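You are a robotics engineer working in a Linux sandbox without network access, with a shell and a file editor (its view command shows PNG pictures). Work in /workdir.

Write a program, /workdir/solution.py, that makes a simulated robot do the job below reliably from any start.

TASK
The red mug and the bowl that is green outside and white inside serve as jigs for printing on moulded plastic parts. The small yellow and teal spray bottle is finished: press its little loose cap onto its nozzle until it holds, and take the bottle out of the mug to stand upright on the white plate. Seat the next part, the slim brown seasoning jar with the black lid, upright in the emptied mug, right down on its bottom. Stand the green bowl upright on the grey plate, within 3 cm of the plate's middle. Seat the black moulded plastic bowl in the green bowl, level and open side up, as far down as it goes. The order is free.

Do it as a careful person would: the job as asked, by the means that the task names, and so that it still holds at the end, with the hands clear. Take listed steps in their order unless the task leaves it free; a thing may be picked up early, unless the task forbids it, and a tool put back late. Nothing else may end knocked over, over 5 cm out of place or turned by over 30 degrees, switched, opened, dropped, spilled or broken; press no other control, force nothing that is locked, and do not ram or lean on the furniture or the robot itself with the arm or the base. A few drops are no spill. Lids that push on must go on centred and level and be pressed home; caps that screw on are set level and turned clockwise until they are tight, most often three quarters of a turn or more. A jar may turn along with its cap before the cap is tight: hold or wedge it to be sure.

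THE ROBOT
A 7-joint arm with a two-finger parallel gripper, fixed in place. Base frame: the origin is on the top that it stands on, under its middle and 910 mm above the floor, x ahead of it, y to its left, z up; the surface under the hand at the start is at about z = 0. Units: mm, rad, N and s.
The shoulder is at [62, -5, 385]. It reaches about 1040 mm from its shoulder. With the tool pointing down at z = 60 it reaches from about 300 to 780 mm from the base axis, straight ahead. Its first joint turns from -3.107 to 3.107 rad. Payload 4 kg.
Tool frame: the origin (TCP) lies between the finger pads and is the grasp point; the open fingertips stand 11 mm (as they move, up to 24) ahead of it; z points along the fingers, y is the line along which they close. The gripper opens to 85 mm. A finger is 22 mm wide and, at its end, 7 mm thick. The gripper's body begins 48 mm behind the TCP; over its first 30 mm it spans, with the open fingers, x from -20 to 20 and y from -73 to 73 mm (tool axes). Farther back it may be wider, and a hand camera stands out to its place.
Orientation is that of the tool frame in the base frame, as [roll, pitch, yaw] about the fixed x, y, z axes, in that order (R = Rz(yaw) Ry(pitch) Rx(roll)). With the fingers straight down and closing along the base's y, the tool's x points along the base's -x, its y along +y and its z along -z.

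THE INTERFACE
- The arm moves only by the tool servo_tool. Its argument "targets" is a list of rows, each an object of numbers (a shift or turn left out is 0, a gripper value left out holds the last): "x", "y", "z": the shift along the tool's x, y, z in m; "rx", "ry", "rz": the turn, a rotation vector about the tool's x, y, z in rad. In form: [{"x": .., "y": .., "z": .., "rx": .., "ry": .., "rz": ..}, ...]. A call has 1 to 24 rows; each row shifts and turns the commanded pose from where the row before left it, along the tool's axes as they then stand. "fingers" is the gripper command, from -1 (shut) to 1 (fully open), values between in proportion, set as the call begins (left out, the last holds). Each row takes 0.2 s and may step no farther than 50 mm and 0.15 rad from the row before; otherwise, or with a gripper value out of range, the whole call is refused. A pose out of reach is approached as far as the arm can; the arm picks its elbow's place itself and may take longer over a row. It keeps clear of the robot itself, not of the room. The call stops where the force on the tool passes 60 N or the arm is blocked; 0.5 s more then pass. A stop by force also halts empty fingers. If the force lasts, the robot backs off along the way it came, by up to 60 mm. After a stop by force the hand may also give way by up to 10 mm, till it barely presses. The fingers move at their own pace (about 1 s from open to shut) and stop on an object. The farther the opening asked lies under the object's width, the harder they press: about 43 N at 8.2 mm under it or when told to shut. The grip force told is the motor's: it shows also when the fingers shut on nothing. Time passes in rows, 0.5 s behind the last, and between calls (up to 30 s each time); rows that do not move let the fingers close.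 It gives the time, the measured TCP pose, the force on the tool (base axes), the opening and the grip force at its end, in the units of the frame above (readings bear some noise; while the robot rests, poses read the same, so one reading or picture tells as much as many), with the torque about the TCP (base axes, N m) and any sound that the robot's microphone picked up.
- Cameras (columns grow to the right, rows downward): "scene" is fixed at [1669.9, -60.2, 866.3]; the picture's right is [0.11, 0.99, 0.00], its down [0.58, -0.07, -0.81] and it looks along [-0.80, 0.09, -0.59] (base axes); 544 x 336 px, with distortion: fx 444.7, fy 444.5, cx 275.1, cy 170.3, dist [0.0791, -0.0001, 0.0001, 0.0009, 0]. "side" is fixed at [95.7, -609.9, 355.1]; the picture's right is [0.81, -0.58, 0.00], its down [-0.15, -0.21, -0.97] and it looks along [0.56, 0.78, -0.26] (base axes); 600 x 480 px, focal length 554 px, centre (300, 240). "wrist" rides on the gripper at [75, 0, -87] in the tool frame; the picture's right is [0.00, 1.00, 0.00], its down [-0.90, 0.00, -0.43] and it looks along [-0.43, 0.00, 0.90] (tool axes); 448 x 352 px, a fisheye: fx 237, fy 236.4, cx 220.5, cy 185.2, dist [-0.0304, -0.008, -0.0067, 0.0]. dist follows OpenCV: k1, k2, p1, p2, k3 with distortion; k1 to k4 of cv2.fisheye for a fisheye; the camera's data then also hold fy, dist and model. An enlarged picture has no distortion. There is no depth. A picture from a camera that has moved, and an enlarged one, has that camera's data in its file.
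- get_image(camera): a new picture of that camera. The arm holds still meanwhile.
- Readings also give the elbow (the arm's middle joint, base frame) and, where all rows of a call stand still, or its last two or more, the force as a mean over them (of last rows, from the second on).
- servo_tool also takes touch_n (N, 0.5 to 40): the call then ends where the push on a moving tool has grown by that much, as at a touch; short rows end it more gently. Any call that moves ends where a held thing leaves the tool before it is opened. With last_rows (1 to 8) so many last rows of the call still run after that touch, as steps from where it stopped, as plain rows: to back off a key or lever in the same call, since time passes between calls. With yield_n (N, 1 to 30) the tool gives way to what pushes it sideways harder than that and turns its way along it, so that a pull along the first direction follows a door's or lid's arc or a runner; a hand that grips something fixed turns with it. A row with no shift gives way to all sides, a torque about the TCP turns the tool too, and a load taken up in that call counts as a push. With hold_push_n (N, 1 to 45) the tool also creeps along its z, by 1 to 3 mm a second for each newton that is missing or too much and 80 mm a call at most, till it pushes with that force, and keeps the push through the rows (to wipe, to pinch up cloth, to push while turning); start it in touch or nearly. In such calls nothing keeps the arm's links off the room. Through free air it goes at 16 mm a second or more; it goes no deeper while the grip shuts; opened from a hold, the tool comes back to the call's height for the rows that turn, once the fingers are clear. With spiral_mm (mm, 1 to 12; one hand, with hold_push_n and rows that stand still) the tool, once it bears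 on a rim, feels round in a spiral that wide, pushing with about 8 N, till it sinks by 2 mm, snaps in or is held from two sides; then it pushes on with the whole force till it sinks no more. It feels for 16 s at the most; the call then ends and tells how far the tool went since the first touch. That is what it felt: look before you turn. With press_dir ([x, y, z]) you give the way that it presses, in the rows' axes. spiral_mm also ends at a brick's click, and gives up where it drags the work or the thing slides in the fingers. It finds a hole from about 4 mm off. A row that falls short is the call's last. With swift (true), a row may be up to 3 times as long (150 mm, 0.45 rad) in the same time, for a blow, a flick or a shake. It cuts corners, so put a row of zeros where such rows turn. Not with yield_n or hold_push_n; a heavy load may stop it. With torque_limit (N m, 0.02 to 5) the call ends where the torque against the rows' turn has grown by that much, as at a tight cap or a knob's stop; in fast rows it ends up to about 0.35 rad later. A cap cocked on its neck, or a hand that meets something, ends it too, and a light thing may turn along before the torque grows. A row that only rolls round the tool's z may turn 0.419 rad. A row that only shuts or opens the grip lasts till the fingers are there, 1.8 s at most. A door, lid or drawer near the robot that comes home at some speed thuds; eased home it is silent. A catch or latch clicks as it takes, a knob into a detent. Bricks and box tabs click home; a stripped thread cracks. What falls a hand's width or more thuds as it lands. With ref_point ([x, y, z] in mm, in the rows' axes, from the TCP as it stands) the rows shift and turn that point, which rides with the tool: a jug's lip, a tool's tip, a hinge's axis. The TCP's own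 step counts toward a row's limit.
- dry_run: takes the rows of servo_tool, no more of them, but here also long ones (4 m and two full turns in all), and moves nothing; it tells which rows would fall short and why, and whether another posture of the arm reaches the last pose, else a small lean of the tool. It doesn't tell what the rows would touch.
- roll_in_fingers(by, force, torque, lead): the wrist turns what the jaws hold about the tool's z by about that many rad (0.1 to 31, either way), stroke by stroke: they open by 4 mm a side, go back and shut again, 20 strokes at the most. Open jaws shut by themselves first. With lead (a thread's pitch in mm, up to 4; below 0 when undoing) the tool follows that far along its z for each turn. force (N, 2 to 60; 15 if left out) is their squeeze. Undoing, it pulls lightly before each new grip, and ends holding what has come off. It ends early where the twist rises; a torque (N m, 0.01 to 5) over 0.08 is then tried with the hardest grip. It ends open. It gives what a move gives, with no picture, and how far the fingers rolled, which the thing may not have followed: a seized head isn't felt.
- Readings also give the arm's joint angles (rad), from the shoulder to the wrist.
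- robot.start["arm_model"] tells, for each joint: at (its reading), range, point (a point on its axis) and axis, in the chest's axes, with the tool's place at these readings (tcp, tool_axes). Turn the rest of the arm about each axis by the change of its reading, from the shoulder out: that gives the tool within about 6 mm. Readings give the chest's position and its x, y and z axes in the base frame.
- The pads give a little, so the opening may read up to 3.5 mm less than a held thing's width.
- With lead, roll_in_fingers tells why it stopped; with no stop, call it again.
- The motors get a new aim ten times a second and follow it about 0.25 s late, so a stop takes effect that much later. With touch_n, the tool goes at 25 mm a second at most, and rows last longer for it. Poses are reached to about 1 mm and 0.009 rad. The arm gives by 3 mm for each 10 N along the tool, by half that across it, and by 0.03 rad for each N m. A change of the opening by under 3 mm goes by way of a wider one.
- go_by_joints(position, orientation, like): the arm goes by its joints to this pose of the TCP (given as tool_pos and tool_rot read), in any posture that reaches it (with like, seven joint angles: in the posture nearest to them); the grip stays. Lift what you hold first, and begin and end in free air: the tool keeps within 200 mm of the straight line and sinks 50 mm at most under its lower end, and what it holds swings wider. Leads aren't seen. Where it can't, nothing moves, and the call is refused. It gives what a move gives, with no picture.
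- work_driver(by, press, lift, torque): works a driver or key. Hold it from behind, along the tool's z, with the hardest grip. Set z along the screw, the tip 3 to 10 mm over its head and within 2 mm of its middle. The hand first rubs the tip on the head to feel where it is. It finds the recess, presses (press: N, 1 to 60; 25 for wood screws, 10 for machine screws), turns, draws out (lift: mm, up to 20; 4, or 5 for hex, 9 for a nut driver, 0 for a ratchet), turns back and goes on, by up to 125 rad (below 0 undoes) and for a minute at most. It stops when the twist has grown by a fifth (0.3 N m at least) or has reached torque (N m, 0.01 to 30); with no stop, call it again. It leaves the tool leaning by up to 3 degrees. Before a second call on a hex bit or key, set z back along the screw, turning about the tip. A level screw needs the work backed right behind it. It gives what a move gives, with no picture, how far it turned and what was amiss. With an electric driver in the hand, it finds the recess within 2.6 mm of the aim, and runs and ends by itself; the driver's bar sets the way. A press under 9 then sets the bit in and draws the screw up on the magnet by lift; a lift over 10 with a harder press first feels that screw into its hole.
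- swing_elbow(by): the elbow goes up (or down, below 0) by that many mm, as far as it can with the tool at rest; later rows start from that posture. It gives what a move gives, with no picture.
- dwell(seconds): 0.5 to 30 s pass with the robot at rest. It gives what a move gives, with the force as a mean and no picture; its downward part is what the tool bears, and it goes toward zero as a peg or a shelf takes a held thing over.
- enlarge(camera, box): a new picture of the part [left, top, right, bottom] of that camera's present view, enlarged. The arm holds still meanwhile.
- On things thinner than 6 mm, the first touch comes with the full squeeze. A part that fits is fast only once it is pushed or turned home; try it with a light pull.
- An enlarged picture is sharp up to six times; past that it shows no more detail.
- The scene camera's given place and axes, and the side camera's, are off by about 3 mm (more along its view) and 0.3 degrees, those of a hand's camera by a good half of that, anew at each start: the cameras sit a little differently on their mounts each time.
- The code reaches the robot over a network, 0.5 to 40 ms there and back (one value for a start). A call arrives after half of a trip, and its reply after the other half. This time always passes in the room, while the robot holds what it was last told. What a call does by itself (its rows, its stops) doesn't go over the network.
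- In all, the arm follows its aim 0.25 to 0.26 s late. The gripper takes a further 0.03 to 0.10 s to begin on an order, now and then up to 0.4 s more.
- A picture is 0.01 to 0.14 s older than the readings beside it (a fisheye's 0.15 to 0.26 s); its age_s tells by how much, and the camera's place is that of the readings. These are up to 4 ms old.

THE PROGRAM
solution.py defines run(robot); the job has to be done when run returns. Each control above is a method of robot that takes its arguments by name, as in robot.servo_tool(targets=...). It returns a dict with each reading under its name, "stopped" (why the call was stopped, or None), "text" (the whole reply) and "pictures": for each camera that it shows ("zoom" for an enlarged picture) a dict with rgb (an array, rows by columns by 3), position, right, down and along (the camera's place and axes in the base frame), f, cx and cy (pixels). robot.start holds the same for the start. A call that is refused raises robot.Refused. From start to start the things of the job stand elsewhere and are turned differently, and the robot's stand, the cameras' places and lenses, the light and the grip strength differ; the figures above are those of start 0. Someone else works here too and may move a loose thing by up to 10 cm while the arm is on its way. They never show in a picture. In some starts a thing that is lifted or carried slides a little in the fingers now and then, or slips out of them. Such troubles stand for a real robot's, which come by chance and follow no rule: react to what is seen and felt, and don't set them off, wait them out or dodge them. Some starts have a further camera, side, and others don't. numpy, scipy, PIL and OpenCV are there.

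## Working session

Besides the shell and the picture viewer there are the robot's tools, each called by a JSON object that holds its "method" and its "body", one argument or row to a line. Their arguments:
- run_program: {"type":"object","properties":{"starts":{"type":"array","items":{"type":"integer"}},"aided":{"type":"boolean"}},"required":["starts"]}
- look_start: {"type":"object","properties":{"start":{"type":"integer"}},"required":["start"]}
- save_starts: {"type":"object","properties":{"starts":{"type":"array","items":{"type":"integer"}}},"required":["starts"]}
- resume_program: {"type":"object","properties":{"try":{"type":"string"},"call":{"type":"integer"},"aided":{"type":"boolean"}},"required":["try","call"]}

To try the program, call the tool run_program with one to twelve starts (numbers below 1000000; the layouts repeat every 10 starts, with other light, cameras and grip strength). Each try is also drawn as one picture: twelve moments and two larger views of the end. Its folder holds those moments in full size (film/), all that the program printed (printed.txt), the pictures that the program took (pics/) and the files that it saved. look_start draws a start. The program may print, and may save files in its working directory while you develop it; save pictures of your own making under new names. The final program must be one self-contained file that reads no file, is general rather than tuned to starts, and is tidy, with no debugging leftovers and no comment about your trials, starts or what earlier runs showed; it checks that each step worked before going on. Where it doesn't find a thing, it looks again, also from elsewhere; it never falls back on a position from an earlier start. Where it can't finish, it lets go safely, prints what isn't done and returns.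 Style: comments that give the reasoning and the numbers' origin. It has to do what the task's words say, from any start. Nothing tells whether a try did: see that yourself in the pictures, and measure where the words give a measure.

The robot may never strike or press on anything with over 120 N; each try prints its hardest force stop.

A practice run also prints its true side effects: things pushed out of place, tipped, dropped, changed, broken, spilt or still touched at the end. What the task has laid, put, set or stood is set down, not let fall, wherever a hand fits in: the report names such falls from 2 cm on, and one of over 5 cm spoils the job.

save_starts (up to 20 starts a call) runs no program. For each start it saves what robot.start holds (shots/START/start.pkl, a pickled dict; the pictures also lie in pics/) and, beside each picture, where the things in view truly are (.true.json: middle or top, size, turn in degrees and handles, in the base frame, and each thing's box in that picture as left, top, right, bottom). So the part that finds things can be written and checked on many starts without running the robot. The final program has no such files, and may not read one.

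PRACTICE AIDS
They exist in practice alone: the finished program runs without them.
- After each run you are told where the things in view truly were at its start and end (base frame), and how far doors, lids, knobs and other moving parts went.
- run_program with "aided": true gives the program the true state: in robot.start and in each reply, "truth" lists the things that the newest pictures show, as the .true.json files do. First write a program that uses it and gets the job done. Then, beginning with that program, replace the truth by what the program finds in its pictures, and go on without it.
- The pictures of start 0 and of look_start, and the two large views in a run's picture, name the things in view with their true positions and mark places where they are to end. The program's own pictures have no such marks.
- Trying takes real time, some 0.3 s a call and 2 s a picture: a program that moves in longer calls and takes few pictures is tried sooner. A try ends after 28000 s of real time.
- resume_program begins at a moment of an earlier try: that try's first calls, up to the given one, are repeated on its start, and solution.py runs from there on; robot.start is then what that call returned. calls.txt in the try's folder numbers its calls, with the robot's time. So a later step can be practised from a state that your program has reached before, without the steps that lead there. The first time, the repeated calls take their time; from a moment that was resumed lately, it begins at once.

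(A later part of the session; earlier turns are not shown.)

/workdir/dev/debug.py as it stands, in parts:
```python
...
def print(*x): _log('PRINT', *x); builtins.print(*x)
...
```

```bash
cd /workdir && cat dev/build.sh; echo ------; cat dev/debug.py; echo ------; sed -n 700,760p solution.py; sed -n 1030,1103p solution.py
```

```text
#!/bin/sh
cd /workdir/dev
if [ "$1" = debug ]; then cat vision.py job.py debug.py > ../solution.py; else cat vision.py job.py > ../solution.py; fi
cat vision.py job.py > prog.py
python3 -m py_compile ../solution.py
------


# ---- development harness (not part of the final program) ----
import builtins, pickle, time, traceback, functools
np.set_printoptions(precision=1, suppress=True, linewidth=220)
_TN = {'cap': 'lid', 'bottle': 'throat spray bottle', 'capped bottle': 'throat spray bottle', 'jar': 'seasoning jar', 'mug': 'mug', 'green bowl': 'cereal bowl', 'black bowl': 'black plastic bowl', 'white plate': 'small serving plate', 'grey plate': 'side plate'}
_T = {}; _D = [0]; _N = [0]; _J = [None]; _REC = []
def _log(*x):
    with open(globals().get('_LOG', 'log.txt'), 'a') as f: builtins.print('%3d ' % _N[0] + '  ' * _D[0] + ' '.join(str(i) for i in x), file=f)
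def _true(kind):
    t = _T.get(_TN[kind])
    if not t: return None
    c = np.array(t['centre'], float); y = np.radians(t['yaw'])
    if kind == 'mug': c -= 18.5 * heading(y)
    return c, t['size'][2] / 2, t['tilt']
def _desc(b):
    if not isinstance(b, Body): return repr(np.round(b, 2) if isinstance(b, (float, np.ndarray)) else b)
    s = '<%s %s tilt %.1f sc %.2f' % (b.kind, b.foot, np.degrees(b.tilt), b.score); t = _true(b.kind)
    if t: s += ' ERR %s ttilt %s' % (b.at(t[1]) - t[0], t[2])
    return s + '>'
class _Robot:
    def __init__(s, r): s.r = r; s.start = r.start; s.Refused = r.Refused; s.take('start', {}, r.start)
    def take(s, name, kw, rep):
        _REC.append((name, kw, {k: ({c: {a: b for a, b in p.items() if a != 'rgb'} for c, p in v.items()} if k == 'pictures' else v) for k, v in rep.items()}))
        t = rep.get('truth')
        if t is not None:
            for x in (t.get('things', t) if isinstance(t, dict) else t):
                if x['name'] == 'lid' and x['centre'][1] > 480: continue
                o = _T.get(x['name']); j = _J[0]; h = j and j.held and _TN[j.held.kind]
                if o and x['name'] in _TN.values() and x['name'] != h and 'flip' not in x['name'] and not (x['name'] == 'lid' and h == _TN['bottle']) and np.linalg.norm(np.subtract(o['centre'], x['centre'])) > 3.5:
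                    _log('!!! MOVED', x['name'], o['centre'], x['centre'], x.get('tilt'))
                _T[x['name']] = x
                if h == x['name'] and 'tool_pos' in rep:
                    ih = (np.array(x['centre']) - rep['tool_pos']) @ Rotation.from_euler('xyz', rep['tool_rot']).as_matrix(); old = _T.get('ih')
                    if old and old[0] is j.origin and np.linalg.norm(old[1] - ih) > 3.4: _log('!!! SLID', h, old[1], '->', ih, 'tilt', x['tilt'], 'at', x['centre'])
                    _T['ih'] = (j.origin, ih)
    def __getattr__(s, name):
        def call(**kw):
            rep = getattr(s.r, name)(**kw); _N[0] += 1; s.take(name, kw, rep)
            if name == 'servo_tool' or name == 'dwell' and kw['seconds'] > .6:
                heard = [l for l in rep['text'].split('\n') if l.startswith('heard')]
                _log('.', name[:5], len(kw.get('targets', [])), {k: np.round(v, 2).tolist() for k, v in kw.items() if k != 'targets'} or '', np.array(rep['tool_pos']), 'F', rep['ft_force'], 'T', rep['torque'], 'w', rep['gripper_width'], (rep['stopped'] or '')[:60], heard or '')
            return rep
        return call
def _wrap(cls, name, after=None):
    fn = getattr(cls, name)
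    @functools.wraps(fn)
    def w(self, *a, **k):
        args = [_desc(x) for x in a if not (isinstance(x, list) and x and isinstance(x[0], View)) and not (isinstance(x, np.ndarray) and x.ndim == 2) and not isinstance(x, (Grip, tuple))]
        if after is None: _log(name, *args)
        _D[0] += 1
        try: r = fn(self, *a, **k)
        except Exception as e:
            _D[0] -= 1; _log(name, 'RAISES', repr(e)); raise
        _D[0] -= 1
        if after is not None: _log(name, *args, '->', after(self, r, *a))
        elif r is not None: _log(name, '->', _desc(r))
        return r
    setattr(cls, name, w)
for _n in ('survey', 'approach', 'pick', 'bring_over', 'set_down', 'transfer', 'feel_onto_nozzle', 'cap_bottle', 'take_stock', 'put_back', 'inspect', 'set_aside'):
    if hasattr(Job, _n): _wrap(Job, _n)
for _n in ('recognise', 'search', 'measure'):
    if hasattr(Job, _n): _wrap(Job, _n, lambda s, r, *a: _desc(r))
_hold = Job.hold
def _h(s, b): s.hs = b.score; _hold(s, b)
Job.hold = _h
_wrap(Job, 'measure_held', lambda s, r, *a: '%s hs %.2f inhand %s axis %s' % (_desc(s.carried()), s.hs, s.held.foot, np.degrees(s.held.axis[:2])))
_wrap(Job, 'true_up_camera', lambda s, r, *a: '%s mount %s inhand %s' % (_desc(s.carried()), s.arm.mount_error, s.held.foot))
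_wrap(Job, 'plan_grip', lambda s, r, *a: str(r))
def print(*x): _log('PRINT', *x); builtins.print(*x)
def run(robot):
    _T.clear(); _REC.clear(); _N[0] = 0; _D[0] = 0; t = time.process_time()
    job = _J[0] = Job(_Robot(robot))
    try: job.run()
    except Exception: _log(traceback.format_exc()); builtins.print('EXC', traceback.format_exc()[-300:])
    _log('END cpu %.0f' % (time.process_time() - t), [(k, _true(k)) for k in _TN if _true(k)])
    if '_LOG' not in globals(): pickle.dump(_REC, open('rec.pkl', 'wb'))
------


class Job:
    def __init__(self, robot):
        self.arm, self.troubles = Arm(robot), (Trouble, robot.Refused)
        self.things = {}  # what stands about, by kind
        self.homes = {}  # each thing as it was first found
        self.tries = Counter()  # by step
        self.held = None  # the body in the fingers, in tool axes
        self.origin = None  # the tool's pose where that was gripped
        self.swing = 0.  # the camera's best bearing for the present grip
        self.seated = set()  # what has been set down with care; what merely fell into place is seated anew
        self.bottle = "bottle"
        self.room = COMPASS @ SHOULDER + 200.  # the robot's own surroundings, to begin with

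    # -- Knowing where things are --

    def hold(self, body):
        self.held = body.moved(-self.arm.place).moved(rotation=self.arm.axes.T)

    def carried(self):
        return self.held.moved(self.arm.place, self.arm.axes)

    def others(self, kind):
        standing = [body for body in self.things.values() if body.kind != kind]
        return standing + ([self.carried()] if self.held else [])

    def holder_of(self, body):
        """The thing that this body stands in or on, if any."""
        holders = (self.things.get(kind) for kind in SEATS.get(body.kind, ()))
        return next((holder for holder in holders if holder and apart(body, holder) < .5 * holder.shape.radius), None)

    def seat(self, kind, holder):
        """The thing as it would stand in the middle of its holder."""
        return Body(kind, self.things[holder].foot + SEATS[kind][holder] * UP)

    def rested(self, body):
        """The body upright on what lies under it; one picture tells its height poorly."""
        holder = self.holder_of(body)
        level = self.seat(body.kind, holder.kind).foot[2] if holder else 0.
        return Body(body.kind, np.append(body.middle[:2], level))

    def measure(self, old, views):
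        """Fits a body at rest to the pictures."""
        body = fit(views, self.rested(old), self.others(old.kind), FLAT, reach=7.)
        if old.tilt < LEVEL:
            return self.or_askew(body, [body], views)
        # Where the picture shows too little to measure the tilt anew, the known one may still hold.
        best = self.or_askew(body, [old], views)
        kept = fit(views, old, self.others(old.kind), FLAT, reach=7.)
        return kept if kept.score > best.score + .05 else best

    def or_askew(self, upright, guesses, views):
        """The upright body, unless it is a bowl and a tilted one near a guess matches clearly better.
        About half of that must be in sight: a scrap of outline can be matched with any tilt."""
        best, others = upright, self.others(upright.kind)
        for guess in guesses if "bowl" in upright.kind else ():
            body = fit(views, guess, others, FLAT + [3 * UP], [(.1, 0, 0), (0, .1, 0)], guess.top, 10.)
            # Where the black bowl is wedged in the other, a third of its outline is black on black.
            least = .5 if body.kind == "black bowl" and self.holder_of(body) else SURE
            if (body.tilt > LEVEL and body.score > max(least, upright.score + .05, best.score)

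    def upright_at(self, foot, axes):
        """The tool's pose, near these axes, that stands the held thing upright with its foot there."""
        axis = axes @ self.held.axis
        hinge = np.cross(axis, UP)
        axes = turn(hinge * angle_between(axis, UP) / (np.linalg.norm(hinge) + 1e-12)) @ axes
        return foot - axes @ self.held.foot, axes

    def plan_setting(self, goal):
        """The easiest turn of the hand, about the vertical, for standing the held thing at its goal."""
        self.widen_room()
        obstacles, opening = self.obstacles(goal), GRIPS[goal.kind].opening
        poses = [self.upright_at(goal.foot, turn(bearing_of(way) * UP) @ self.arm.axes) for way in COMPASS]
        costs = [awkwardness(place, axes, opening, obstacles, self.room, self.swing) for place, axes in poses]
        if min(costs) > 100:
            raise Trouble("no room for the hand where the %s is to go" % goal.kind)
        return poses[int(np.argmin(costs))][1]

    def bring_over(self, holder, gap):
        """Brings the held thing upright over its holder, that gap above its top. Both are measured
        there, last thing, since one may have slid and the other may have been moved."""
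        arm, kind = self.arm, self.held.kind
        lift = SHAPES[holder].height + gap
        # A wide thing hides its holder, which is therefore measured from one side first.
        aside = min(2.4 * self.held.shape.radius, 130.) if self.held.shape.radius > 25 else 0.
        for _ in range(4):
            axes = self.plan_setting(self.seat(kind, holder))
            if aside:
                place, axes = self.upright_at(self.things[holder].foot + (lift + 20) * UP, axes)
                spots = [place - back * heading(bearing_of(axes[:, 0])) for back in np.linspace(aside, 0, 6)]
                spots = [np.append(spot[:2], max(spot[2], self.clear_height(spot, axes))) for spot in spots]
                self.travel(next((spot for spot in spots if spare_reach(spot, axes) > 5), spots[-1]), axes)
                views = arm.look(self.things[holder])
                self.measure_held(views)
                self.notice_changes(views, holder)
                if not self.still_at(holder, views, 20):
                    continue
            self.travel(*self.upright_at(self.things[holder].foot + lift * UP, axes))
            views = arm.look(self.things[holder], self.carried())
            self.measure_held(views)
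            if aside:
                # What little shows of the holder now, if anything, only confirms the better measurement.
                old = self.things[holder]
                body, share = self.measure(old, views), judge(views[0], old, self.others(holder))[1]
                if share < .22 or body.score > STILL_THERE and apart(body, old) < 7:
                    return
            elif self.still_at(holder, views, 8):
                return
        raise Trouble("the %s does not stay in one place" % holder)

    def set_down(self, foot, entry):
        """Lowers the held thing from entry mm above its place until it stands, and lets go there.
        Gives False, with the thing lifted again, if it came to rest too high."""
        arm, kind = self.arm, self.held.kind
        arm.move(*self.upright_at(foot + entry * UP, arm.axes), within=1.)
        # A slide may have put the height in doubt by 10 mm; the last of the way is felt slowly.
        if not arm.lower(entry - 12, 4, 5.) and not arm.lower(28, 4, 1.5):
            raise Trouble("the %s meets no ground" % kind)
        body = self.carried()
        if body.foot[2] > foot[2] + 13:
            arm.move(arm.place + (entry + foot[2] - body.foot[2]) * UP)
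            return False
        if kind == "black bowl":
            # The green bowl keeps this one at the slant at which it is let go, so a late slide is made up for.
            self.measure_held(arm.look(body))
            if self.carried().tilt > LEVEL:
                arm.move(arm.place + 15 * UP)
                arm.move(*self.upright_at(foot + 12 * UP, arm.axes), within=1.)
                arm.lower(28, 4, 1.5)
        self.things[kind] = self.rested(self.carried())
        self.seated.add(kind)
        self.let_go(GRIPS[kind])
        return True
```

```bash
cd /workdir && sed -n 130,390p solution.py; sed -n 660,700p solution.py; cat runs/041_start247/pics/036_zoom.json
```

```text
    def outline(self, eye):
        """Points and tangents of the edges that the eye would see, were nothing in the way."""
        toward, across, distance, level = self.facing(eye)
        wall = self.shape.profile
        sides = np.diff(np.vstack([(0, 0), wall, (0, wall[-1, 1])]), axis=0)
        spacing = max(1.5, self.shape.radius / 15)
        points, tangents = [], []
        for i, (radius, height) in enumerate(wall):
            # A corner is on the outline where just one of its two faces is turned to the eye.
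            ring, along, cos = self.circle(radius, height, eye, int(2 * np.pi * radius / spacing))
            front = [dz * (distance * cos - radius) - dr * (level - height) > 0 for dr, dz in sides[i:i + 2]]
            points.append(ring[front[0] != front[1]])
            tangents.append(along[front[0] != front[1]])
        for (r0, z0), (r1, z1) in zip(wall[:-1], wall[1:]):
            # A cone's outline is the pair of its straight lines that the line of sight grazes.
            cos = (r0 + (r1 - r0) * (level - z0) / (z1 - z0)) / distance
            count = int(np.hypot(r1 - r0, z1 - z0) * distance / np.hypot(distance, level - z0) / spacing)
            if abs(cos) < 1 and count:
                for sign in (-1, 1):
                    out = cos * toward + sign * np.sqrt(1 - cos * cos) * across
                    low, high = self.at(z0) + r0 * out, self.at(z1) + r1 * out
                    points.append(low + (np.arange(count)[:, None] + .5) / count * (high - low))
                    tangents.append(np.tile(unit(high - low), (count, 1)))
        for radius, height in self.shape.lines:
            ring, along, _ = self.circle(radius, height, eye, int(2 * np.pi * radius / spacing))
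            points.append(ring)
            tangents.append(along)
        return np.vstack(points), np.vstack(tangents)

    def hides(self, points, eye, margin):
        """Which points this body, grown by the margin, hides from the eye."""
        toward, across, distance, level = self.facing(eye)
        x, y, z = ((points - self.foot) @ np.column_stack([toward, across, self.axis])).T[:, :, None]
        part = (self.shape.heights - z) / (level - z + 1e-6)
        inside = np.hypot(x + part * (distance - x), y * (1 - part)) < self.shape.radii + margin
        return (inside & (part > 1e-3) & (part < 1)).any(axis=1)

    def distances(self, points):
        """How far each point is from this body, a handle included."""
        along = (points - self.foot) @ self.axis
        out = np.linalg.norm(points - self.foot - along[:, None] * self.axis, axis=1)
        return np.hypot(np.maximum(out[:, None] - self.shape.girths, 0),
                        along[:, None] - self.shape.heights).min(axis=1)


# ---------------------------------------------------------------------------
# Pictures
# ---------------------------------------------------------------------------

def fingertip(opening):
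    """How far the fingertips stand ahead of the TCP: 11 mm when open, 24 mm when shut."""
    return 24. - 13. * (opening / 85.) ** 2.4


class View:
    """A picture with its camera, and the hand as it stood (place, axes, opening) if it is in it."""

    def __init__(self, picture, hand=None, whole=None, mount_error=0.):
        self.camera, self.hand, self.enlarged = picture, hand, whole is not None
        self.eye = np.asarray(picture["position"], float) + mount_error
        self.axes = np.column_stack([picture["right"], picture["down"], picture["along"]])
        rgb = picture["rgb"].astype(np.float32) / 255
        # The light's cast is taken from the pale, unclipped pixels of the whole picture: the
        # worktop and the plates. An enlarged picture may hold none of them.
        if whole is None:
            pixels = rgb.reshape(-1, 3)
            top = pixels.max(axis=1)
            pale = pixels[(top > .35) & (top < .95) & (pixels.min(axis=1) > .75 * top)]
            cast = np.median(pale / pale.mean(axis=1, keepdims=True), axis=0) if len(pale) > 200 else np.ones(3)
            self.cast = cast.astype(np.float32)
        else:
            self.cast = whole.cast
        self.lab = cv2.cvtColor(np.clip(rgb / self.cast, 0, 1), cv2.COLOR_RGB2Lab)
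        self.tensors, self.colours = {}, {}

    def project(self, points):
        x, y, z = np.moveaxis((points - self.eye) @ self.axes, -1, 0)
        k = self.camera.get("dist")
        if self.camera.get("model") == "fisheye":
            radius = np.hypot(x, y) + 1e-9
            angle = np.arctan2(radius, z)
            scale = angle * np.polyval([k[3], k[2], k[1], k[0], 1], angle ** 2) / radius
        else:
            scale = 1 / np.maximum(z, 1.)
            if k is not None:
                scale = scale * np.polyval([k[4], k[1], k[0], 1], (x * x + y * y) * scale ** 2)
        f = self.camera["f"]
        return np.stack([self.camera["cx"] + f * x * scale,
                         self.camera["cy"] + self.camera.get("fy", f) * y * scale], axis=-1)

    def pixels_per_mm(self, point):
        return self.camera["f"] / np.linalg.norm(point - self.eye)

    def sees(self, points, others=()):
        """Which points lie in the picture, and behind neither the hand nor other things."""
        rays = points - self.eye
        pixels = self.project(points)
        seen = ((pixels > 3) & (pixels < np.array(self.lab.shape[1::-1]) - 4)).all(axis=1)
        # The fisheye goes black 60 degrees off its axis.
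        seen &= rays @ self.axes[:, 2] > .52 * np.linalg.norm(rays, axis=1)
        if self.hand is not None:
            place, axes, opening = self.hand
            eye, rays = (self.eye - place) @ axes, rays @ axes + 1e-6
            tip, half = fingertip(opening), opening / 2
            boxes = [((-20, -45, -110), (20, 45, -53))]
            for side in (-1, 1):
                boxes += [((-13, side * (half - 1), tip - 40), (13, side * (half + 14), tip + 2)),
                          ((-20, side * .7 * half, -95), (20, side * 78, tip - 38))]
            for corners in boxes:
                crossings = (np.array(corners)[:, None] - eye) / rays
                enter, leave = crossings.min(axis=0).max(axis=1), crossings.max(axis=0).min(axis=1)
                seen &= ~((enter < leave) & (enter < 1) & (leave > 0))
        for other in others:
            seen &= ~other.hides(points, self.eye, 2.)
        return seen

    @staticmethod
    def sample(image, pixels):
        grid = pixels.astype(np.float32)
        if grid.ndim == 2:
            return cv2.remap(image, grid[None], None, cv2.INTER_LINEAR)[0]
        return cv2.remap(image, grid, None, cv2.INTER_LINEAR)

    def tensor(self, blur):
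        """The products (xx, xy, yy) of the colour gradient, scaled to read as a step in Lab."""
        if blur not in self.tensors:
            self.tensors[blur] = gradient_products(self.lab, blur)
        return self.tensors[blur]

    def colour(self, name):
        """A picture that is 1 where the colour is met. The limits lie well between the things'
        own Lab values and those of the brown table and the other things round them."""
        if name not in self.colours:
            light, a, b = cv2.split(cv2.GaussianBlur(self.lab, (0, 0), .6))
            chroma = np.hypot(a, b)
            self.colours[name] = {
                "white": lambda: (light > 52) & (chroma < 16),
                "pale": lambda: (light > 14) & (chroma < 16) & (a < 2.5 + .04 * light),
                "grey": lambda: (light > 14) & (abs(a) < 4) & (b < 3),
                "dark": lambda: (light < 45) & (chroma < 11),
                "black": lambda: (light < 20) & (chroma < 8),
                "red": lambda: (a > 20) & (a > .8 * b) & (b > 8),
                "yellow": lambda: (b > 17) & (abs(a) < .4 * b) & (light > 30),
                "green": lambda: (a < -7) & (b > -2),
            }[name]().astype(np.float32)
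        return self.colours[name]


def gradient_products(lab, blur):
    # Colour counts 1.5-fold: the jar's lid and the table are about equally dark.
    smooth = cv2.GaussianBlur(lab, (0, 0), blur) * np.float32([1, 1.5, 1.5]) * (2.5 * blur)
    dx = cv2.Sobel(smooth, cv2.CV_32F, 1, 0, scale=1 / 8)
    dy = cv2.Sobel(smooth, cv2.CV_32F, 0, 1, scale=1 / 8)
    return np.dstack([(dx * dx).sum(axis=2), (dx * dy).sum(axis=2), (dy * dy).sum(axis=2)])


# ---------------------------------------------------------------------------
# Finding and measuring things
# ---------------------------------------------------------------------------

FAINT = 3.5  # a Lab step of this size counts as half an edge; grain stays under it
FLAT = [(10., 0., 0.), (0., 10., 0.)]  # the ways in which a standing thing may be off


def visible_outline(view, body, others):
    """The outline's visible points, their pixels and normals there, and the visible share."""
    points, tangents = body.outline(view.eye)
    own = ~body.hides(points, view.eye, -.7)
    seen = own & view.sees(points, others)
    points, tangents = points[seen], tangents[seen]
    pixels = view.project(points)
    along = view.project(points + .2 * tangents) - pixels
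    normals = along[:, ::-1] * (1, -1) / (np.linalg.norm(along, axis=1, keepdims=True) + 1e-9)
    return points, pixels, normals, seen.sum() / max(own.sum(), 1)


def edge_profiles(view, pixels, normals, offsets, blur):
    """Along each normal: the step across the outline, and how cleanly it runs with it (to 1)."""
    products = view.sample(view.tensor(blur), pixels[:, None] + offsets[None, :, None] * normals[:, None])
    xx, xy, yy = np.moveaxis(products, -1, 0)
    nx, ny = normals[:, :1], normals[:, 1:]
    across = np.maximum(xx * nx * nx + 2 * xy * nx * ny + yy * ny * ny, 0)
    return np.sqrt(across), (across - 3 * (xx + yy - across)) / (xx + yy + FAINT ** 2)


def paint_score(view, body, others):
    """1 where all visible painted circles have their colour; each miss takes its share off."""
    score = 1.
    for colour, radius, height, share in body.shape.paint:
        ring = body.circle(radius, height, view.eye, 40)[0]
        ring = ring[view.sees(ring, others) & ~body.hides(ring, view.eye, -.7)]
        if len(ring) >= 6:
            score *= .3 + .7 * min(1., view.sample(view.colour(colour), view.project(ring)).mean() / share)
    return score


def judge(view, body, others, blur=1.):
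    """How well the picture bears the body out (0 to 1), and how much of it is in sight."""
    _, pixels, normals, share = visible_outline(view, body, others)
    if len(pixels) < 8:
        return 0., 0.
    play = max(.8, .5 * view.pixels_per_mm(body.at(body.shape.mark[1])))
    clean = edge_profiles(view, pixels, normals, np.linspace(-play, play, 5), blur)[1]
    return np.clip(clean.max(axis=1), 0, 1).mean() * paint_score(view, body, others), share


def fit(views, body, others, shifts, turns=(), about=None, reach=4.):
    """Moves the body till its outline lies on the pictures' edges.

    shifts and turns (rotation vectors about the point) are the ways in which it may move, each
    as long as the likely error. Edges are sought within reach (mm), then ever nearer.
    """
    about = body.foot if about is None else about
    shifts, turns = np.reshape(shifts, (-1, 3)), np.reshape(turns, (-1, 3))
    first, amounts = body, np.zeros(len(shifts) + len(turns))
    for window in np.geomspace(reach, min(reach, 1.), 6):
        rows, misses, weights = [], [], []
        for view in views:
            points, pixels, normals, _ = visible_outline(view, body, others)
            if len(points) < 8:
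                continue
            scale = view.pixels_per_mm(points.mean(axis=0))
            span = max(2., window * scale)
            offsets = np.arange(-span - 1, span + 1.1, .5)
            step, clean = edge_profiles(view, pixels, normals, offsets, 2. if span > 12 else 1.)
            peak = (step >= np.roll(step, 1, axis=1)) & (step > np.roll(step, -1, axis=1))
            merit = peak * np.clip(clean, 0, 1) * step ** .6 * np.exp(-(offsets / span) ** 2)
            i, j = np.arange(len(points)), merit[:, 1:-1].argmax(axis=1) + 1
            before, top, after = step[i, j - 1], step[i, j], step[i, j + 1]
            vertex = np.clip(.5 * (before - after) / (before - 2 * top + after - 1e-9), -.5, .5)
            motions = [np.broadcast_to(s, points.shape) for s in shifts] + [np.cross(t, points - about) for t in turns]
            rows.append(np.column_stack([((view.project(points + .01 * m) - pixels) * normals).sum(axis=1) / .01
                                         for m in motions]) / span)
            misses.append((offsets[j] + .5 * vertex) / span)
            weights.append(np.clip(clean[i, j], 0, 1) * (merit[i, j] > 0))
        if not rows:
            break
        rows, misses, weights = np.vstack(rows), np.concatenate(misses), np.concatenate(weights)
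        change = np.zeros_like(amounts)
        for cut in (1., .5, .3, .3):
            # Points that caught a foreign edge lose their say (Cauchy weights).
            say = 10 * weights / (1 + ((misses - rows @ change) / cut) ** 2) ** 2
            change = np.linalg.solve(rows.T @ (say[:, None] * rows) + np.eye(len(change)),
                                     rows.T @ (say * misses) - amounts)
        amounts = amounts + change
        body = first.moved(amounts[:len(shifts)] @ shifts, turn(amounts[len(shifts):] @ turns), about)
    body.score = verdict(views, body, others)
    return body


def verdict(views, body, others):
    """The score over several pictures, each by how much of the body it shows."""
    scores, shares = np.array([judge(view, body, others) for view in views]).T
    weights = shares ** 2
    return float(scores @ weights / max(weights.sum(), .12))


def spot(view, kind, level, middle, reach, count):
    """Likely places of an upright thing with its foot at that level.

    The picture is laid flat on the plane of the thing's mark, where that is a circle of known


# ---------------------------------------------------------------------------
# The job
# ---------------------------------------------------------------------------

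# Where the hand looks from, as (TCP, bearing, lean): far and near first, then from the sides.
OUTLOOKS = [[((700, 100, 300), .15, .35), ((520, 80, 330), .15, .2)],
            [((660, -110, 300), -.2, .3), ((620, 210, 300), .3, .3), ((420, -20, 330), 0., .1)]]
WORKSPACE = (620., 80.), 460.  # middle and radius of the part of the table that is searched
STILL_THERE = .35  # where a thing was last seen, a third of its outline is proof enough
SURE = .7  # under this score, a better match nearby is looked for
STRAYED = 125.  # someone may move a thing by up to 10 cm
LEVEL = np.radians(3.5)  # twice the doubt of a tilt that is measured from a rim's ellipse

# How far from its holder's middle a thing may seem to stand. The plates have flat middles (of the
# 30 mm allowed on the grey one, 10 are kept for doubt); the green bowl centres what lies level in
# it; and a jar that is nearer to the mug's middle than its rim is can only be inside.
LEEWAY = {"white plate": 35., "grey plate": 20., "green bowl": 10., "mug": 30.}


def apart(a, b):
    """The level distance between two bodies' middles."""
    return np.linalg.norm((a.middle - b.middle)[:2])


def clash(a, b):
    """Whether two things cannot both be at these places, because one would stand inside the other."""
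    if apart(a, b) > max(a.shape.radius, b.shape.radius) or a.foot[2] > b.top[2] or b.foot[2] > a.top[2]:
        return False
    if {a.kind, b.kind} == {"black bowl", "green bowl"}:
        # The one fills the other: even when it lies askew, their middles are less than 20 mm apart.
        return apart(a, b) > 20
    return a.kind not in SEATS.get(b.kind, ()) and b.kind not in SEATS.get(a.kind, ())


def along_sight(body, eye, rise):
    """The shift that raises the body by that much and leaves it at its place in the picture."""
    sight = body.middle - eye
    return sight * rise / sight[2]

{"position": [757.0, -19.3, 313.5], "right": [0.0004, -1.0, 0.004], "down": [-0.902, 0.0014, 0.4318], "along": [-0.4318, -0.0038, -0.902], "f": 567.1, "cx": 222.4, "cy": 203.7, "age_s": 0.187}
```

```bash
cd /workdir && cat dev/vision.py dev/job.py | md5sum; ls runs | cut -c1-3 | uniq -c | tr '\n' ' '; python3 - <<'E'
import glob,re,collections
res=[]
for f in sorted(glob.glob('runs/0*/log.txt')):
    L=open(f).read().split('\n')
    n=0;inside=False;rounds=0
    for l in L:
        if 'feel_onto_nozzle' in l and '->' not in l and 'RAISES' not in l: inside=True; rounds+=1
        elif 'feel_onto_nozzle' in l: inside=False
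        elif inside and 'touch_n' in l: n+=1
    if rounds: res.append((f.split('/')[1],n))
print(len(res)); print(res[-150:])
print(sorted(collections.Counter(n for _,n in res[-150:]).items()))
E
```

```text
63f144ddb23dd450885f8153ba9abd83  -
      1 002       1 003       1 004       2 005       1 006       8 007       1 008      12 009       6 010      10 011       1 012      12 013       1 014       1 015       6 016       6 017       6 018       5 019      10 020       8 021       8 022      10 023      10 024       1 025       1 026       1 027       4 028       4 029       8 030      10 031       6 032       8 033       6 034      10 035      10 036       1 037      10 038       8 039      10 040      10 041 104
[('010_start50', 2), ('010_start51', 1), ('010_start52', 18), ('010_start56', 2), ('010_start58', 1), ('011_start60', 1), ('011_start61', 1), ('011_start62', 8), ('011_start63', 1), ('011_start64', 16), ('011_start65', 1), ('011_start66', 2), ('011_start67', 2), ('011_start68', 7), ('011_start69', 2), ('013_start70', 8), ('013_start71', 4), ('013_start72', 1), ('013_start73', 2), ('013_start74', 9), ('013_start75', 9), ('013_start76', 4), ('013_start77', 2), ('013_start78', 3), ('013_start79', 3), ('013_start82', 3), ('013_start84', 3), ('020_start90', 4), ('020_start91', 4), ('020_start92', 1), ('020_start93', 2), ('020_start94', 1), ('020_start95', 9), ('020_start96', 1), ('020_start97', 1), ('020_start98', 4), ('020_start99', 1), ('021_start100', 1), ('021_start101', 5), ('021_start102', 4), ('021_start103', 1), ('021_start104', 9), ('021_start105', 1), ('021_start106', 2), ('021_start107', 9), ('022_start110', 4), ('022_start111', 6), ('022_start112', 7), ('022_start113', 2), ('022_start114', 1), ('022_start116', 5), ('022_start117', 1), ('022_start119',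 4), ('031_start120', 4), ('031_start121', 1), ('031_start122', 1), ('031_start123', 9), ('031_start124', 3), ('031_start125', 1), ('031_start126', 1), ('031_start127', 1), ('031_start128', 1), ('031_start129', 1), ('032_start130', 1), ('032_start132', 1), ('032_start133', 3), ('032_start136', 6), ('032_start137', 2), ('032_start139', 1), ('034_start150', 2), ('034_start152', 6), ('034_start154', 2), ('034_start155', 3), ('034_start157', 3), ('034_start159', 4), ('035_start160', 1), ('035_start161', 4), ('035_start162', 4), ('035_start163', 1), ('035_start164', 2), ('035_start165', 5), ('035_start166', 1), ('035_start167', 6), ('035_start168', 1), ('035_start169', 6), ('037_start220', 6), ('038_start170', 2), ('038_start171', 5), ('038_start172', 6), ('038_start173', 1), ('038_start174', 8), ('038_start175', 1), ('038_start176', 1), ('038_start177', 1), ('038_start178', 9), ('038_start179', 9), ('039_start171', 2), ('039_start172', 3), ('039_start173', 1), ('039_start174', 3), ('039_start176', 3), ('039_start182', 1), ('039_start186', 1), ('039_start189', 6)]
[(1, 38), (2, 16), (3, 11), (4, 12), (5, 4), (6, 8), (7, 2), (8, 3), (9, 8), (16, 1), (18, 1)]
```

```bash
cd /workdir && sh dev/build.sh debug && tail -3 solution.py
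```

```text
    except Exception: _log(traceback.format_exc()); builtins.print('EXC', traceback.format_exc()[-300:])
    _log('END cpu %.0f' % (time.process_time() - t), [(k, _true(k)) for k in _TN if _true(k)])
    if '_LOG' not in globals(): pickle.dump(_REC, open('rec.pkl', 'wb'))
```

{"method": "run_program", "body": {
  "starts": [247],
  "aided": true
}}

```text
start 247: the program ran to its end; ended at 248 s after 215 calls; force stops 0; side effects: none; picture: runs/042_start247/film.png
truly, at the start (base frame, mm): throat spray bottle middle [680.0, -20.0, 83.0], turned 0.0 degrees; small serving plate middle [442.0, 39.0, 13.0], turned 92.0 degrees; seasoning jar middle [536.0, 235.0, 63.0], turned -150.0 degrees; mug middle [680.0, -38.0, 48.0], turned -90.0 degrees; cereal bowl middle [850.0, 200.0, 34.0], turned 0.0 degrees; side plate middle [840.0, 10.0, 10.0], turned 0.0 degrees; black plastic bowl middle [712.0, 307.0, 30.0], turned 0.0 degrees; seasoning jar flip lid middle [536.0, 235.0, 130.0], turned to -0.0 degrees (shut 0.0, open 150.0); clear salad tub middle [310.0, 317.0, 43.0], turned 95.0 degrees; spinach leaf middle [340.0, 313.0, 8.0], turned 90.0 degrees; spinach leaf middle [278.0, 246.0, 9.0], turned 21.0 degrees; bag of shredded cheese middle [494.0, 438.0, 54.0]; spinach leaf middle [288.0, 398.0, 9.0], turned 160.0 degrees; short pepper oil bottle middle [319.0, 606.0, 126.0], turned 50.0 degrees
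truly, at the end (base frame, mm): throat spray bottle middle [444.0, 39.0, 82.0], turned 10.0 degrees; small serving plate middle [442.0, 39.0, 13.0], turned 92.0 degrees; seasoning jar middle [682.0, -18.0, 70.0], turned -88.0 degrees; mug middle [680.0, -38.0, 48.0], turned -90.0 degrees; cereal bowl middle [839.0, 10.0, 40.0], turned -50.0 degrees; side plate middle [840.0, 10.0, 10.0], turned 0.0 degrees; black plastic bowl middle [839.0, 10.0, 64.0], turned -59.0 degrees; lid middle [444.0, 39.0, 166.0], turned -69.0 degrees; seasoning jar flip lid middle [681.0, -18.0, 137.0], turned to -0.0 degrees (shut 0.0, open 150.0); spinach leaf middle [278.0, 246.0, 9.0], turned 21.0 degrees; spinach leaf middle [340.0, 313.0, 8.0], turned 90.0 degrees; clear salad tub middle [310.0, 317.0, 43.0], turned 95.0 degrees
truly, parts that move: seasoning jar flip lid turns from 0 (shut) to 150 (open) degrees: -0 at the start, -0 to -0 on the way, -0 at the end; salt canister spout turns from 0 (shut) to 60 (open) degrees: -0 at the start, -0 to -0 on the way, -0 at the end; egg carton lid turns from 0 (shut) to 165 (open) degrees: 6.9 at the start, 6.9 to 6.9 on the way, 6.9 at the end
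```

```bash
cd /workdir && sed -n 1,110p runs/042_start247/log.txt | cut -c1-230; cut -c1-60 runs/042_start247/calls.txt | sed -n 1,60p | tr '\n' ';'
```

```text
  1 take_stock
  1   survey ['white plate', 'grey plate', 'green bowl', 'black bowl', 'mug', 'bottle', 'jar', 'cap']
  2     . servo 5  [699.9  99.  299.7] F [-0.4, -0.2, -1.4] T [-0.04, -0.01, 0.06] w 85.6  
  5     . servo 6  [520.6  79.9 330.7] F [-0.2, 0.5, 0.2] T [-0.02, -0.01, -0.05] w 85.6  
  7     search 'white plate' np.float64(460.0) -> <white plate [442.4  39.4   0. ] tilt 0.0 sc 0.98 ERR [ 0.4  0.4 -0.5] ttilt 0>
  7     search 'grey plate' np.float64(460.0) -> <grey plate [840.4   9.4   0. ] tilt 0.0 sc 0.92 ERR [ 0.4 -0.6  0. ] ttilt 0>
  7     search 'green bowl' np.float64(460.0) -> <green bowl [850.9 200.1   0. ] tilt 0.0 sc 0.89 ERR [0.9 0.1 0. ] ttilt 0>
  7     search 'black bowl' np.float64(460.0) -> <black bowl [713.  308.1   0. ] tilt 0.0 sc 0.85 ERR [ 1.   1.1 -0.5] ttilt 0>
  7     search 'mug' np.float64(460.0) -> <mug [680.1 -20.8   0. ] tilt 0.0 sc 0.73 ERR [ 0.1 -1.3 -0.5] ttilt 0>
  7     search 'bottle' np.float64(460.0) -> <bottle [680.2 -20.5   7. ] tilt 0.0 sc 0.77 ERR [ 0.2 -0.5  0. ] ttilt 0>
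  7     search 'jar' np.float64(460.0) -> <jar [536.2 235.4   0. ] tilt 0.0 sc 0.63 ERR [0.2 0.4 0. ] ttilt 0>
  7     search 'cap' np.float64(460.0) -> <cap [670.   99.9   0. ] tilt 0.0 sc 0.89 ERR [ 0.  -0.1  0. ] ttilt 0>
  7 take_stock -> True
  7 cap_bottle
  8   . dwell 0 {'seconds': 1.0} [520.6  79.9 330.8] F [0.3, -0.3, -0.4] T [0.02, 0.0, 0.02] w 85.6  
  8   pick <cap [680.2 -20.5 150. ] tilt 0.0 sc 0.00 ERR [  10.2 -120.5  150. ] ttilt 0>
  8     plan_grip <cap [670.   99.9   0. ] tilt 0.0 sc 0.89 ERR [ 0.  -0.1  0. ] ttilt 0> <cap [680.2 -20.5 150. ] tilt 0.0 sc 0.00 ERR [  10.2 -120.5  150. ] ttilt 0> None -> (array([ 1. , -0.2,  0. ]), 1, 0.0)
  8     approach 'cap'
  9       . servo 12  [669.  101.5 215.1] F [-0.1, 0.5, -0.5] T [-0.02, -0.02, -0.02] w 85.6  
 10       . servo 1 {'fingers': 0.18} [669.4 100.5 215.1] F [-0.4, 0.3, -0.1] T [-0.02, 0.01, 0.04] w 50.4  
 12         measure <grey plate [840.4   9.4   0. ] tilt 0.0 sc 0.92 ERR [ 0.4 -0.6  0. ] ttilt 0> -> <grey plate [840.5   9.4   0. ] tilt 0.0 sc 0.94 ERR [ 0.5 -0.6  0. ] ttilt 0>
 12       recognise 'grey plate' -> <grey plate [840.5   9.4   0. ] tilt 0.0 sc 0.94 ERR [ 0.5 -0.6  0. ] ttilt 0>
 12         measure <jar [536.2 235.4   0. ] tilt 0.0 sc 0.63 ERR [0.2 0.4 0. ] ttilt 0> -> <jar [535.3 235.4   0. ] tilt 0.0 sc 0.68 ERR [-0.7  0.4  0. ] ttilt 0>
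 12         search 'jar' array([535.3, 235.4,   0. ]) np.float64(125.0) -> <jar [535.3 235.4   0. ] tilt 0.0 sc 0.68 ERR [-0.7  0.4  0. ] ttilt 0>
 12       recognise 'jar' -> <jar [535.3 235.4   0. ] tilt 0.0 sc 0.68 ERR [-0.7  0.4  0. ] ttilt 0>
 12         measure <cap [670.   99.9   0. ] tilt 0.0 sc 0.89 ERR [ 0.  -0.1  0. ] ttilt 0> -> <cap [669.7  99.6   0. ] tilt 0.0 sc 0.87 ERR [-0.3 -0.4  0. ] ttilt 0>
 12       recognise 'cap' -> <cap [669.7  99.6   0. ] tilt 0.0 sc 0.87 ERR [-0.3 -0.4  0. ] ttilt 0>
 13       . servo 5  [670.1 100.6  66.2] F [-0.1, 0.3, -0.2] T [0.01, 0.02, 0.0] w 50.4  
 16         measure <cap [669.7  99.6   0. ] tilt 0.0 sc 0.87 ERR [-0.3 -0.4  0. ] ttilt 0> -> <cap [670.4  99.2   0. ] tilt 0.0 sc 0.90 ERR [ 0.4 -0.8  0. ] ttilt 0>
 16       recognise 'cap' -> <cap [670.4  99.2   0. ] tilt 0.0 sc 0.90 ERR [ 0.4 -0.8  0. ] ttilt 0>
 17       . servo 1  [670.4  99.4  67.1] F [-0.9, 0.2, -0.4] T [0.0, 0.02, 0.0] w 50.4  
 18       . servo 1  [670.3  98.6  67.9] F [-0.4, 0.2, 0.2] T [-0.01, -0.03, 0.0] w 50.4  
 19       . servo 7 {'touch_n': 6} [670.   99.1  32.8] F [-0.2, -0.6, -0.4] T [-0.03, 0.01, 0.0] w 50.4  
 21       measure <cap [670.4  99.2   0. ] tilt 0.0 sc 0.90 ERR [ 0.4 -0.8  0. ] ttilt 0> -> <cap [669.9  99.5   0. ] tilt 0.0 sc 0.87 ERR [-0.1 -0.5  0. ] ttilt 0>
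 22       . servo 1  [670.7  99.9  33.3] F [0.3, 0.4, -0.4] T [0.01, -0.06, -0.02] w 50.4  
 22     approach -> True
 23     . servo 1 {'fingers': -1.0} [670.6 100.   33. ] F [-0.3, 0.2, 0.0] T [0.01, -0.01, 0.02] w 23.9  
 26   true_up_camera -> <cap [670.4  99.2  -0. ] tilt 0.0 sc 0.00 ERR [-0.6 -0.8 -0. ] ttilt 0> mount [-0.8 -0.4  1. ] inhand [-0.8  0.  33. ]
 26   bring_over 'bottle' np.float64(35.0)
 27     . servo 6  [669.6  99.7 213.8] F [0.1, -0.1, 0.2] T [0.04, -0.01, 0.01] w 23.9  
 28     . servo 13  [681.7 -19.8 227.1] F [0.0, -0.9, -0.3] T [-0.03, -0.03, -0.03] w 23.9  
 31     measure_held -> <cap [681.2 -19.9 194.2] tilt 0.3 sc 0.00 ERR [-0.8  0.2  0.2] ttilt 0> hs 0.81 inhand [-0.6  0.  33. ] axis [-0.1 -0.1]
 31       measure <bottle [680.2 -20.5   7. ] tilt 0.0 sc 0.77 ERR [ 0.2 -0.5  0. ] ttilt 0> -> <bottle [678.9 -20.1   7. ] tilt 0.0 sc 0.83 ERR [-1.1 -0.1  0. ] ttilt 0>
 31     recognise 'bottle' -> <bottle [678.9 -20.1   7. ] tilt 0.0 sc 0.83 ERR [-1.1 -0.1  0. ] ttilt 0>
 31   feel_onto_nozzle np.float64(0.25)
 32     . servo 1  [681.  -20.3 197.2] F [-0.2, 0.0, 0.2] T [-0.02, 0.02, 0.0] w 23.9  
 33     . servo 21 {'touch_n': 3} [680.  -20.6 192. ] F [-0.8, 0.9, -0.2] T [-0.02, -0.04, -0.02] w 23.9 stopped in row 9: the force on the tool changed by as much a 
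 34     . servo 1  [678.7 -20.1 197.7] F [-0.4, -0.1, 0.7] T [0.0, 0.0, 0.02] w 23.9  
 35     . servo 21 {'touch_n': 3} [679.1 -19.9 191.7] F [-0.2, -0.5, 0.5] T [0.02, 0.03, -0.01] w 23.9 stopped in row 8: the force on the tool changed by as much a 
 36     . servo 1  [679.4 -20.4 197.3] F [0.1, -0.6, 0.5] T [0.01, -0.01, 0.02] w 23.9  
 37     . servo 21 {'touch_n': 3} [679.8 -20.4 184.7] F [-0.5, 0.2, 0.2] T [-0.01, 0.0, -0.03] w 23.9 stopped in row 17: the force on the tool changed by as much  
 37   feel_onto_nozzle -> True
 38   . servo 21 {'touch_n': 20} [680.6 -20.3 183.2] F [1.4, -0.5, -0.1] T [-0.02, -0.18, -0.01] w 23.9 stopped in row 16: the force on the tool changed by as much  ['heard: snap']
 39   !!! MOVED throat spray bottle [680.0, -20.0, 83.0] [677.0, -20.0, 96.0] 1
 39   . servo 1  [678.4 -20.6 195.7] F [0.3, 0.5, -1.2] T [-0.01, -0.03, 0.0] w 23.9  
 40   . servo 1  [679.8 -20.2 197.5] F [-0.3, 0.5, -1.5] T [-0.02, -0.01, 0.0] w 23.9  
 41   . dwell 0 {'seconds': 1.0} [679.7 -20.1 197.4] F [-0.5, -0.3, -2.3] T [-0.01, -0.01, -0.05] w 23.9  
 42   !!! MOVED throat spray bottle [680.0, -20.0, 97.0] [680.0, -20.0, 83.0] 0
 42   . servo 17 {'touch_n': 4} [680.3 -20.2 183.3] F [0.8, -1.0, -2.0] T [-0.04, -0.04, 0.05] w 23.9 stopped in row 14: the force on the tool changed by as much  
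 43   . servo 1 {'fingers': -0.25} [680.4 -20.2 183.4] F [0.7, 0.0, 0.5] T [0.01, -0.01, 0.01] w 32.1  
 44   . servo 1 {'fingers': 0.18} [680.3 -20.2 183.4] F [0.1, -0.4, -0.3] T [0.0, 0.0, 0.01] w 50.0  
 45   . servo 2  [678.3 -19.7 243. ] F [0.4, -0.2, -0.9] T [-0.03, 0.0, -0.05] w 50.0  
 45   inspect 'capped bottle'
 48       measure <capped bottle [678.9 -20.1   7. ] tilt 0.0 sc 0.00 ERR [-1.1 -1.1  0. ] ttilt 0> -> <capped bottle [679.  -19.2   7. ] tilt 0.0 sc 0.88 ERR [-1.  -0.2  0. ] ttilt 0>
 48     recognise 'capped bottle' -> <capped bottle [679.  -19.2   7. ] tilt 0.0 sc 0.88 ERR [-1.  -0.2  0. ] ttilt 0>
 48 transfer 'capped bottle' 'white plate'
 48   pick <capped bottle [442.4  39.4   6. ] tilt 0.0 sc 0.00 ERR [-237.6   58.4   -1. ] ttilt 0>
 48     plan_grip <capped bottle [679.  -19.2   7. ] tilt 0.0 sc 0.88 ERR [-1.  -0.2  0. ] ttilt 0> <capped bottle [442.4  39.4   6. ] tilt 0.0 sc 0.00 ERR [-237.6   58.4   -1. ] ttilt 0> None -> (array([-0., -1.,  0.]), 1, 0.0)
 48     approach 'capped bottle'
 49       . servo 1  [679.9 -18.8 221. ] F [1.6, 0.0, -0.4] T [-0.02, 0.01, 0.0] w 50.0  
 50       . servo 1 {'fingers': 0.36} [679.9 -18.9 220.9] F [-0.3, 0.1, 0.0] T [0.04, -0.02, -0.02] w 57.9  
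 52         measure <mug [680.1 -20.8   0. ] tilt 0.0 sc 0.73 ERR [ 0.1 -1.3 -0.5] ttilt 0> -> <mug [679.2 -20.    0. ] tilt 0.0 sc 0.89 ERR [-0.8 -0.5 -0.5] ttilt 0>
 52       recognise 'mug' -> <mug [679.2 -20.    0. ] tilt 0.0 sc 0.89 ERR [-0.8 -0.5 -0.5] ttilt 0>
 52         measure <capped bottle [679.  -19.2   7. ] tilt 0.0 sc 0.88 ERR [-1.  -0.2  0. ] ttilt 0> -> <capped bottle [679.8 -19.    7. ] tilt 0.0 sc 0.86 ERR [-0.2 -0.   0. ] ttilt 0>
 52       recognise 'capped bottle' -> <capped bottle [679.8 -19.    7. ] tilt 0.0 sc 0.86 ERR [-0.2 -0.   0. ] ttilt 0>
 53       . servo 1  [680.  -19.3 215.7] F [-0.1, 0.2, 0.9] T [0.04, 0.01, -0.01] w 57.9  
 56         measure <capped bottle [679.8 -19.    7. ] tilt 0.0 sc 0.86 ERR [-0.2 -0.   0. ] ttilt 0> -> <capped bottle [679.5 -19.6   7. ] tilt 0.0 sc 0.87 ERR [-0.5 -0.6  0. ] ttilt 0>
 56       recognise 'capped bottle' -> <capped bottle [679.5 -19.6   7. ] tilt 0.0 sc 0.87 ERR [-0.5 -0.6  0. ] ttilt 0>
 57       . servo 1  [679.4 -20.6 215.5] F [-0.4, -0.1, -0.3] T [0.02, 0.02, 0.0] w 57.9  
 58       . servo 12 {'touch_n': 6} [679.4 -19.7 159.1] F [1.3, 1.2, 0.0] T [-0.01, -0.04, 0.04] w 57.9  
 60       measure <capped bottle [679.5 -19.6   7. ] tilt 0.0 sc 0.87 ERR [-0.5 -0.6  0. ] ttilt 0> -> <capped bottle [679.6 -19.2   7. ] tilt 0.0 sc 0.84 ERR [-0.4 -0.2  0. ] ttilt 0>
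 61       . servo 1  [679.6 -19.3 160.4] F [-0.1, 0.1, -0.5] T [0.02, -0.04, -0.02] w 57.9  
 62       . servo 1  [679.4 -20.2 160.3] F [-0.5, -0.3, -0.3] T [0.01, 0.04, 0.01] w 57.9  
 62     approach -> True
 63     . servo 1 {'fingers': -1.0} [679.1 -20.6 160.2] F [-0.4, -0.2, 0.8] T [-0.02, 0.0, 0.03] w 30.5  
 64   . servo 4  [679.2 -19.8 272.8] F [-0.8, 0.6, -1.3] T [0.02, -0.01, -0.01] w 30.5  
 67   measure_held -> <capped bottle [680.4 -18.7 119.5] tilt 0.4 sc 0.00 ERR [-0.9 -0.1 -0.5] ttilt 0> hs 0.84 inhand [  0.2  -0.8 153.2] axis [-0.   0.2]
 67   bring_over 'white plate' np.float64(18.0)
 68     . servo 7  [442.2  38.1 276. ] F [0.4, -0.7, -1.1] T [0.05, 0.01, 0.01] w 30.5  
 69     . servo 3  [441.3  39.5 193.8] F [0.6, -0.1, -1.6] T [0.02, -0.01, 0.03] w 30.5  
 71     measure_held -> <capped bottle [441.   39.6  40.9] tilt 0.5 sc 0.00 ERR [-0.4  0.7 -0.1] ttilt 0> hs 0.84 inhand [  0.1  -1.1 153.2] axis [0.3 0.3]
 71       measure <white plate [442.4  39.4   0. ] tilt 0.0 sc 0.98 ERR [ 0.4  0.4 -0.5] ttilt 0> -> <white plate [441.4  39.3   0. ] tilt 0.0 sc 0.98 ERR [-0.6  0.3 -0.5] ttilt 0>
 71     recognise 'white plate' -> <white plate [441.4  39.3   0. ] tilt 0.0 sc 0.98 ERR [-0.6  0.3 -0.5] ttilt 0>
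 71   set_down array([441.4,  39.3,   6. ]) np.float64(30.6)
 72     . servo 1  [440.7  38.  189.9] F [-0.3, 0.6, -1.8] T [0.0, 0.0, 0.06] w 30.5  
 73     . servo 4 {'touch_n': 4} [441.5  37.8 170.8] F [-0.2, -0.4, -2.5] T [-0.01, 0.0, 0.02] w 30.5  
 74     . servo 19 {'touch_n': 4} [442.4  38.6 159.5] F [0.5, -0.3, -2.1] T [0.02, -0.02, -0.01] w 30.5 stopped in row 10: the force on the tool changed by as much  
 75     . servo 1 {'fingers': -0.09} [442.5  38.6 159.6] F [-0.5, 0.0, -0.2] T [0.0, 0.02, 0.01] w 38.7  
 76     . servo 1 {'fingers': 0.36} [442.5  38.6 159.5] F [0.2, 0.5, 0.3] T [0.02, 0.02, 0.0] w 58.1  
 77     . servo 2  [441.2  38.5 219.3] F [0.8, 0.6, 0.5] T [0.02, 0.05, 0.0] w 58.1  
 77   set_down -> True
 77   inspect 'capped bottle'
 80       measure <capped bottle [443.2  39.    6. ] tilt 0.0 sc 0.00 ERR [-0.8 -0.   0. ] ttilt 0> -> <capped bottle [442.4  38.5   6. ] tilt 0.0 sc 0.82 ERR [-1.6 -0.5  0. ] ttilt 0>
 80     recognise 'capped bottle' -> <capped bottle [442.4  38.5   6. ] tilt 0.0 sc 0.82 ERR [-1.6 -0.5  0. ] ttilt 0>
 80 transfer 'jar' 'mug'
 80   pick <jar [680.1 -20.8   7. ] tilt 0.0 sc 0.00 ERR [ 144.1 -255.8    7. ] ttilt 0>
 80     plan_grip <jar [536.2 235.4   0. ] tilt 0.0 sc 0.63 ERR [0.2 0.4 0. ] ttilt 0> <jar [680.1 -20.8   7. ] tilt 0.0 sc 0.00 ERR [ 144.1 -255.8    7. ] ttilt 0> None -> (array([ 0.5, -0.9,  0. ]), 1, 0.0)
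 80     approach 'jar'
 81       . servo 7  [535.1 235.2 220.3] F [0.2, -0.5, -0.5] T [0.01, 0.02, -0.02] w 58.1  
 82       . servo 1  [536.1 235.8 215.3] F [0.4, 0.2, 0.2] T [0.01, 0.0, 0.01] w 58.1  
1 7.5 s go_by_joints;2 9.9 s servo_tool;3 10.9 s dwell;4 10.9 s get_image;5 13.6 s servo_tool;6 14.7 s dwell;7 14.7 s get_image;8 26.3 s dwell;9 29.7 s servo_tool;10 30.8 s servo_tool;11 31.8 s dwell;12 31.8 s get_image;13 34.0 s servo_tool;14 35.0 s dwell;15 35.0 s get_image;16 35.1 s enlarge;17 36.0 s servo_tool;18 36.8 s servo_tool;19 38.8 s servo_tool;20 39.9 s dwell;21 39.9 s get_image;22 40.9 s servo_tool;23 42.2 s servo_tool;24 43.2 s dwell;25 43.2 s get_image;26 43.2 s enlarge;27 45.4 s servo_tool;28 48.5 s servo_tool;29 49.5 s dwell;30 49.6 s get_image;31 49.6 s enlarge;32 50.8 s servo_tool;33 53.0 s servo_tool;34 53.8 s servo_tool;35 55.9 s servo_tool;36 56.6 s servo_tool;37 60.5 s servo_tool;38 64.4 s servo_tool;39 65.3 s servo_tool;40 66.2 s servo_tool;41 67.7 s dwell;42 71.0 s servo_tool;43 71.9 s servo_tool;44 73.0 s servo_tool;45 73.9 s servo_tool;46 75.0 s dwell;47 75.0 s get_image;48 75.0 s enlarge;49 76.4 s servo_tool;50 77.3 s servo_tool;51 78.3 s dwell;52 78.4 s get_image;53 79.3 s servo_tool;54 80.3 s dwell;55 80.3 s get_image;56 80.4 s enlarge;57 81.3 s servo_tool;58 84.4 s servo_tool;59 85.4 s dwell;60 85.4 s get_image;
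```

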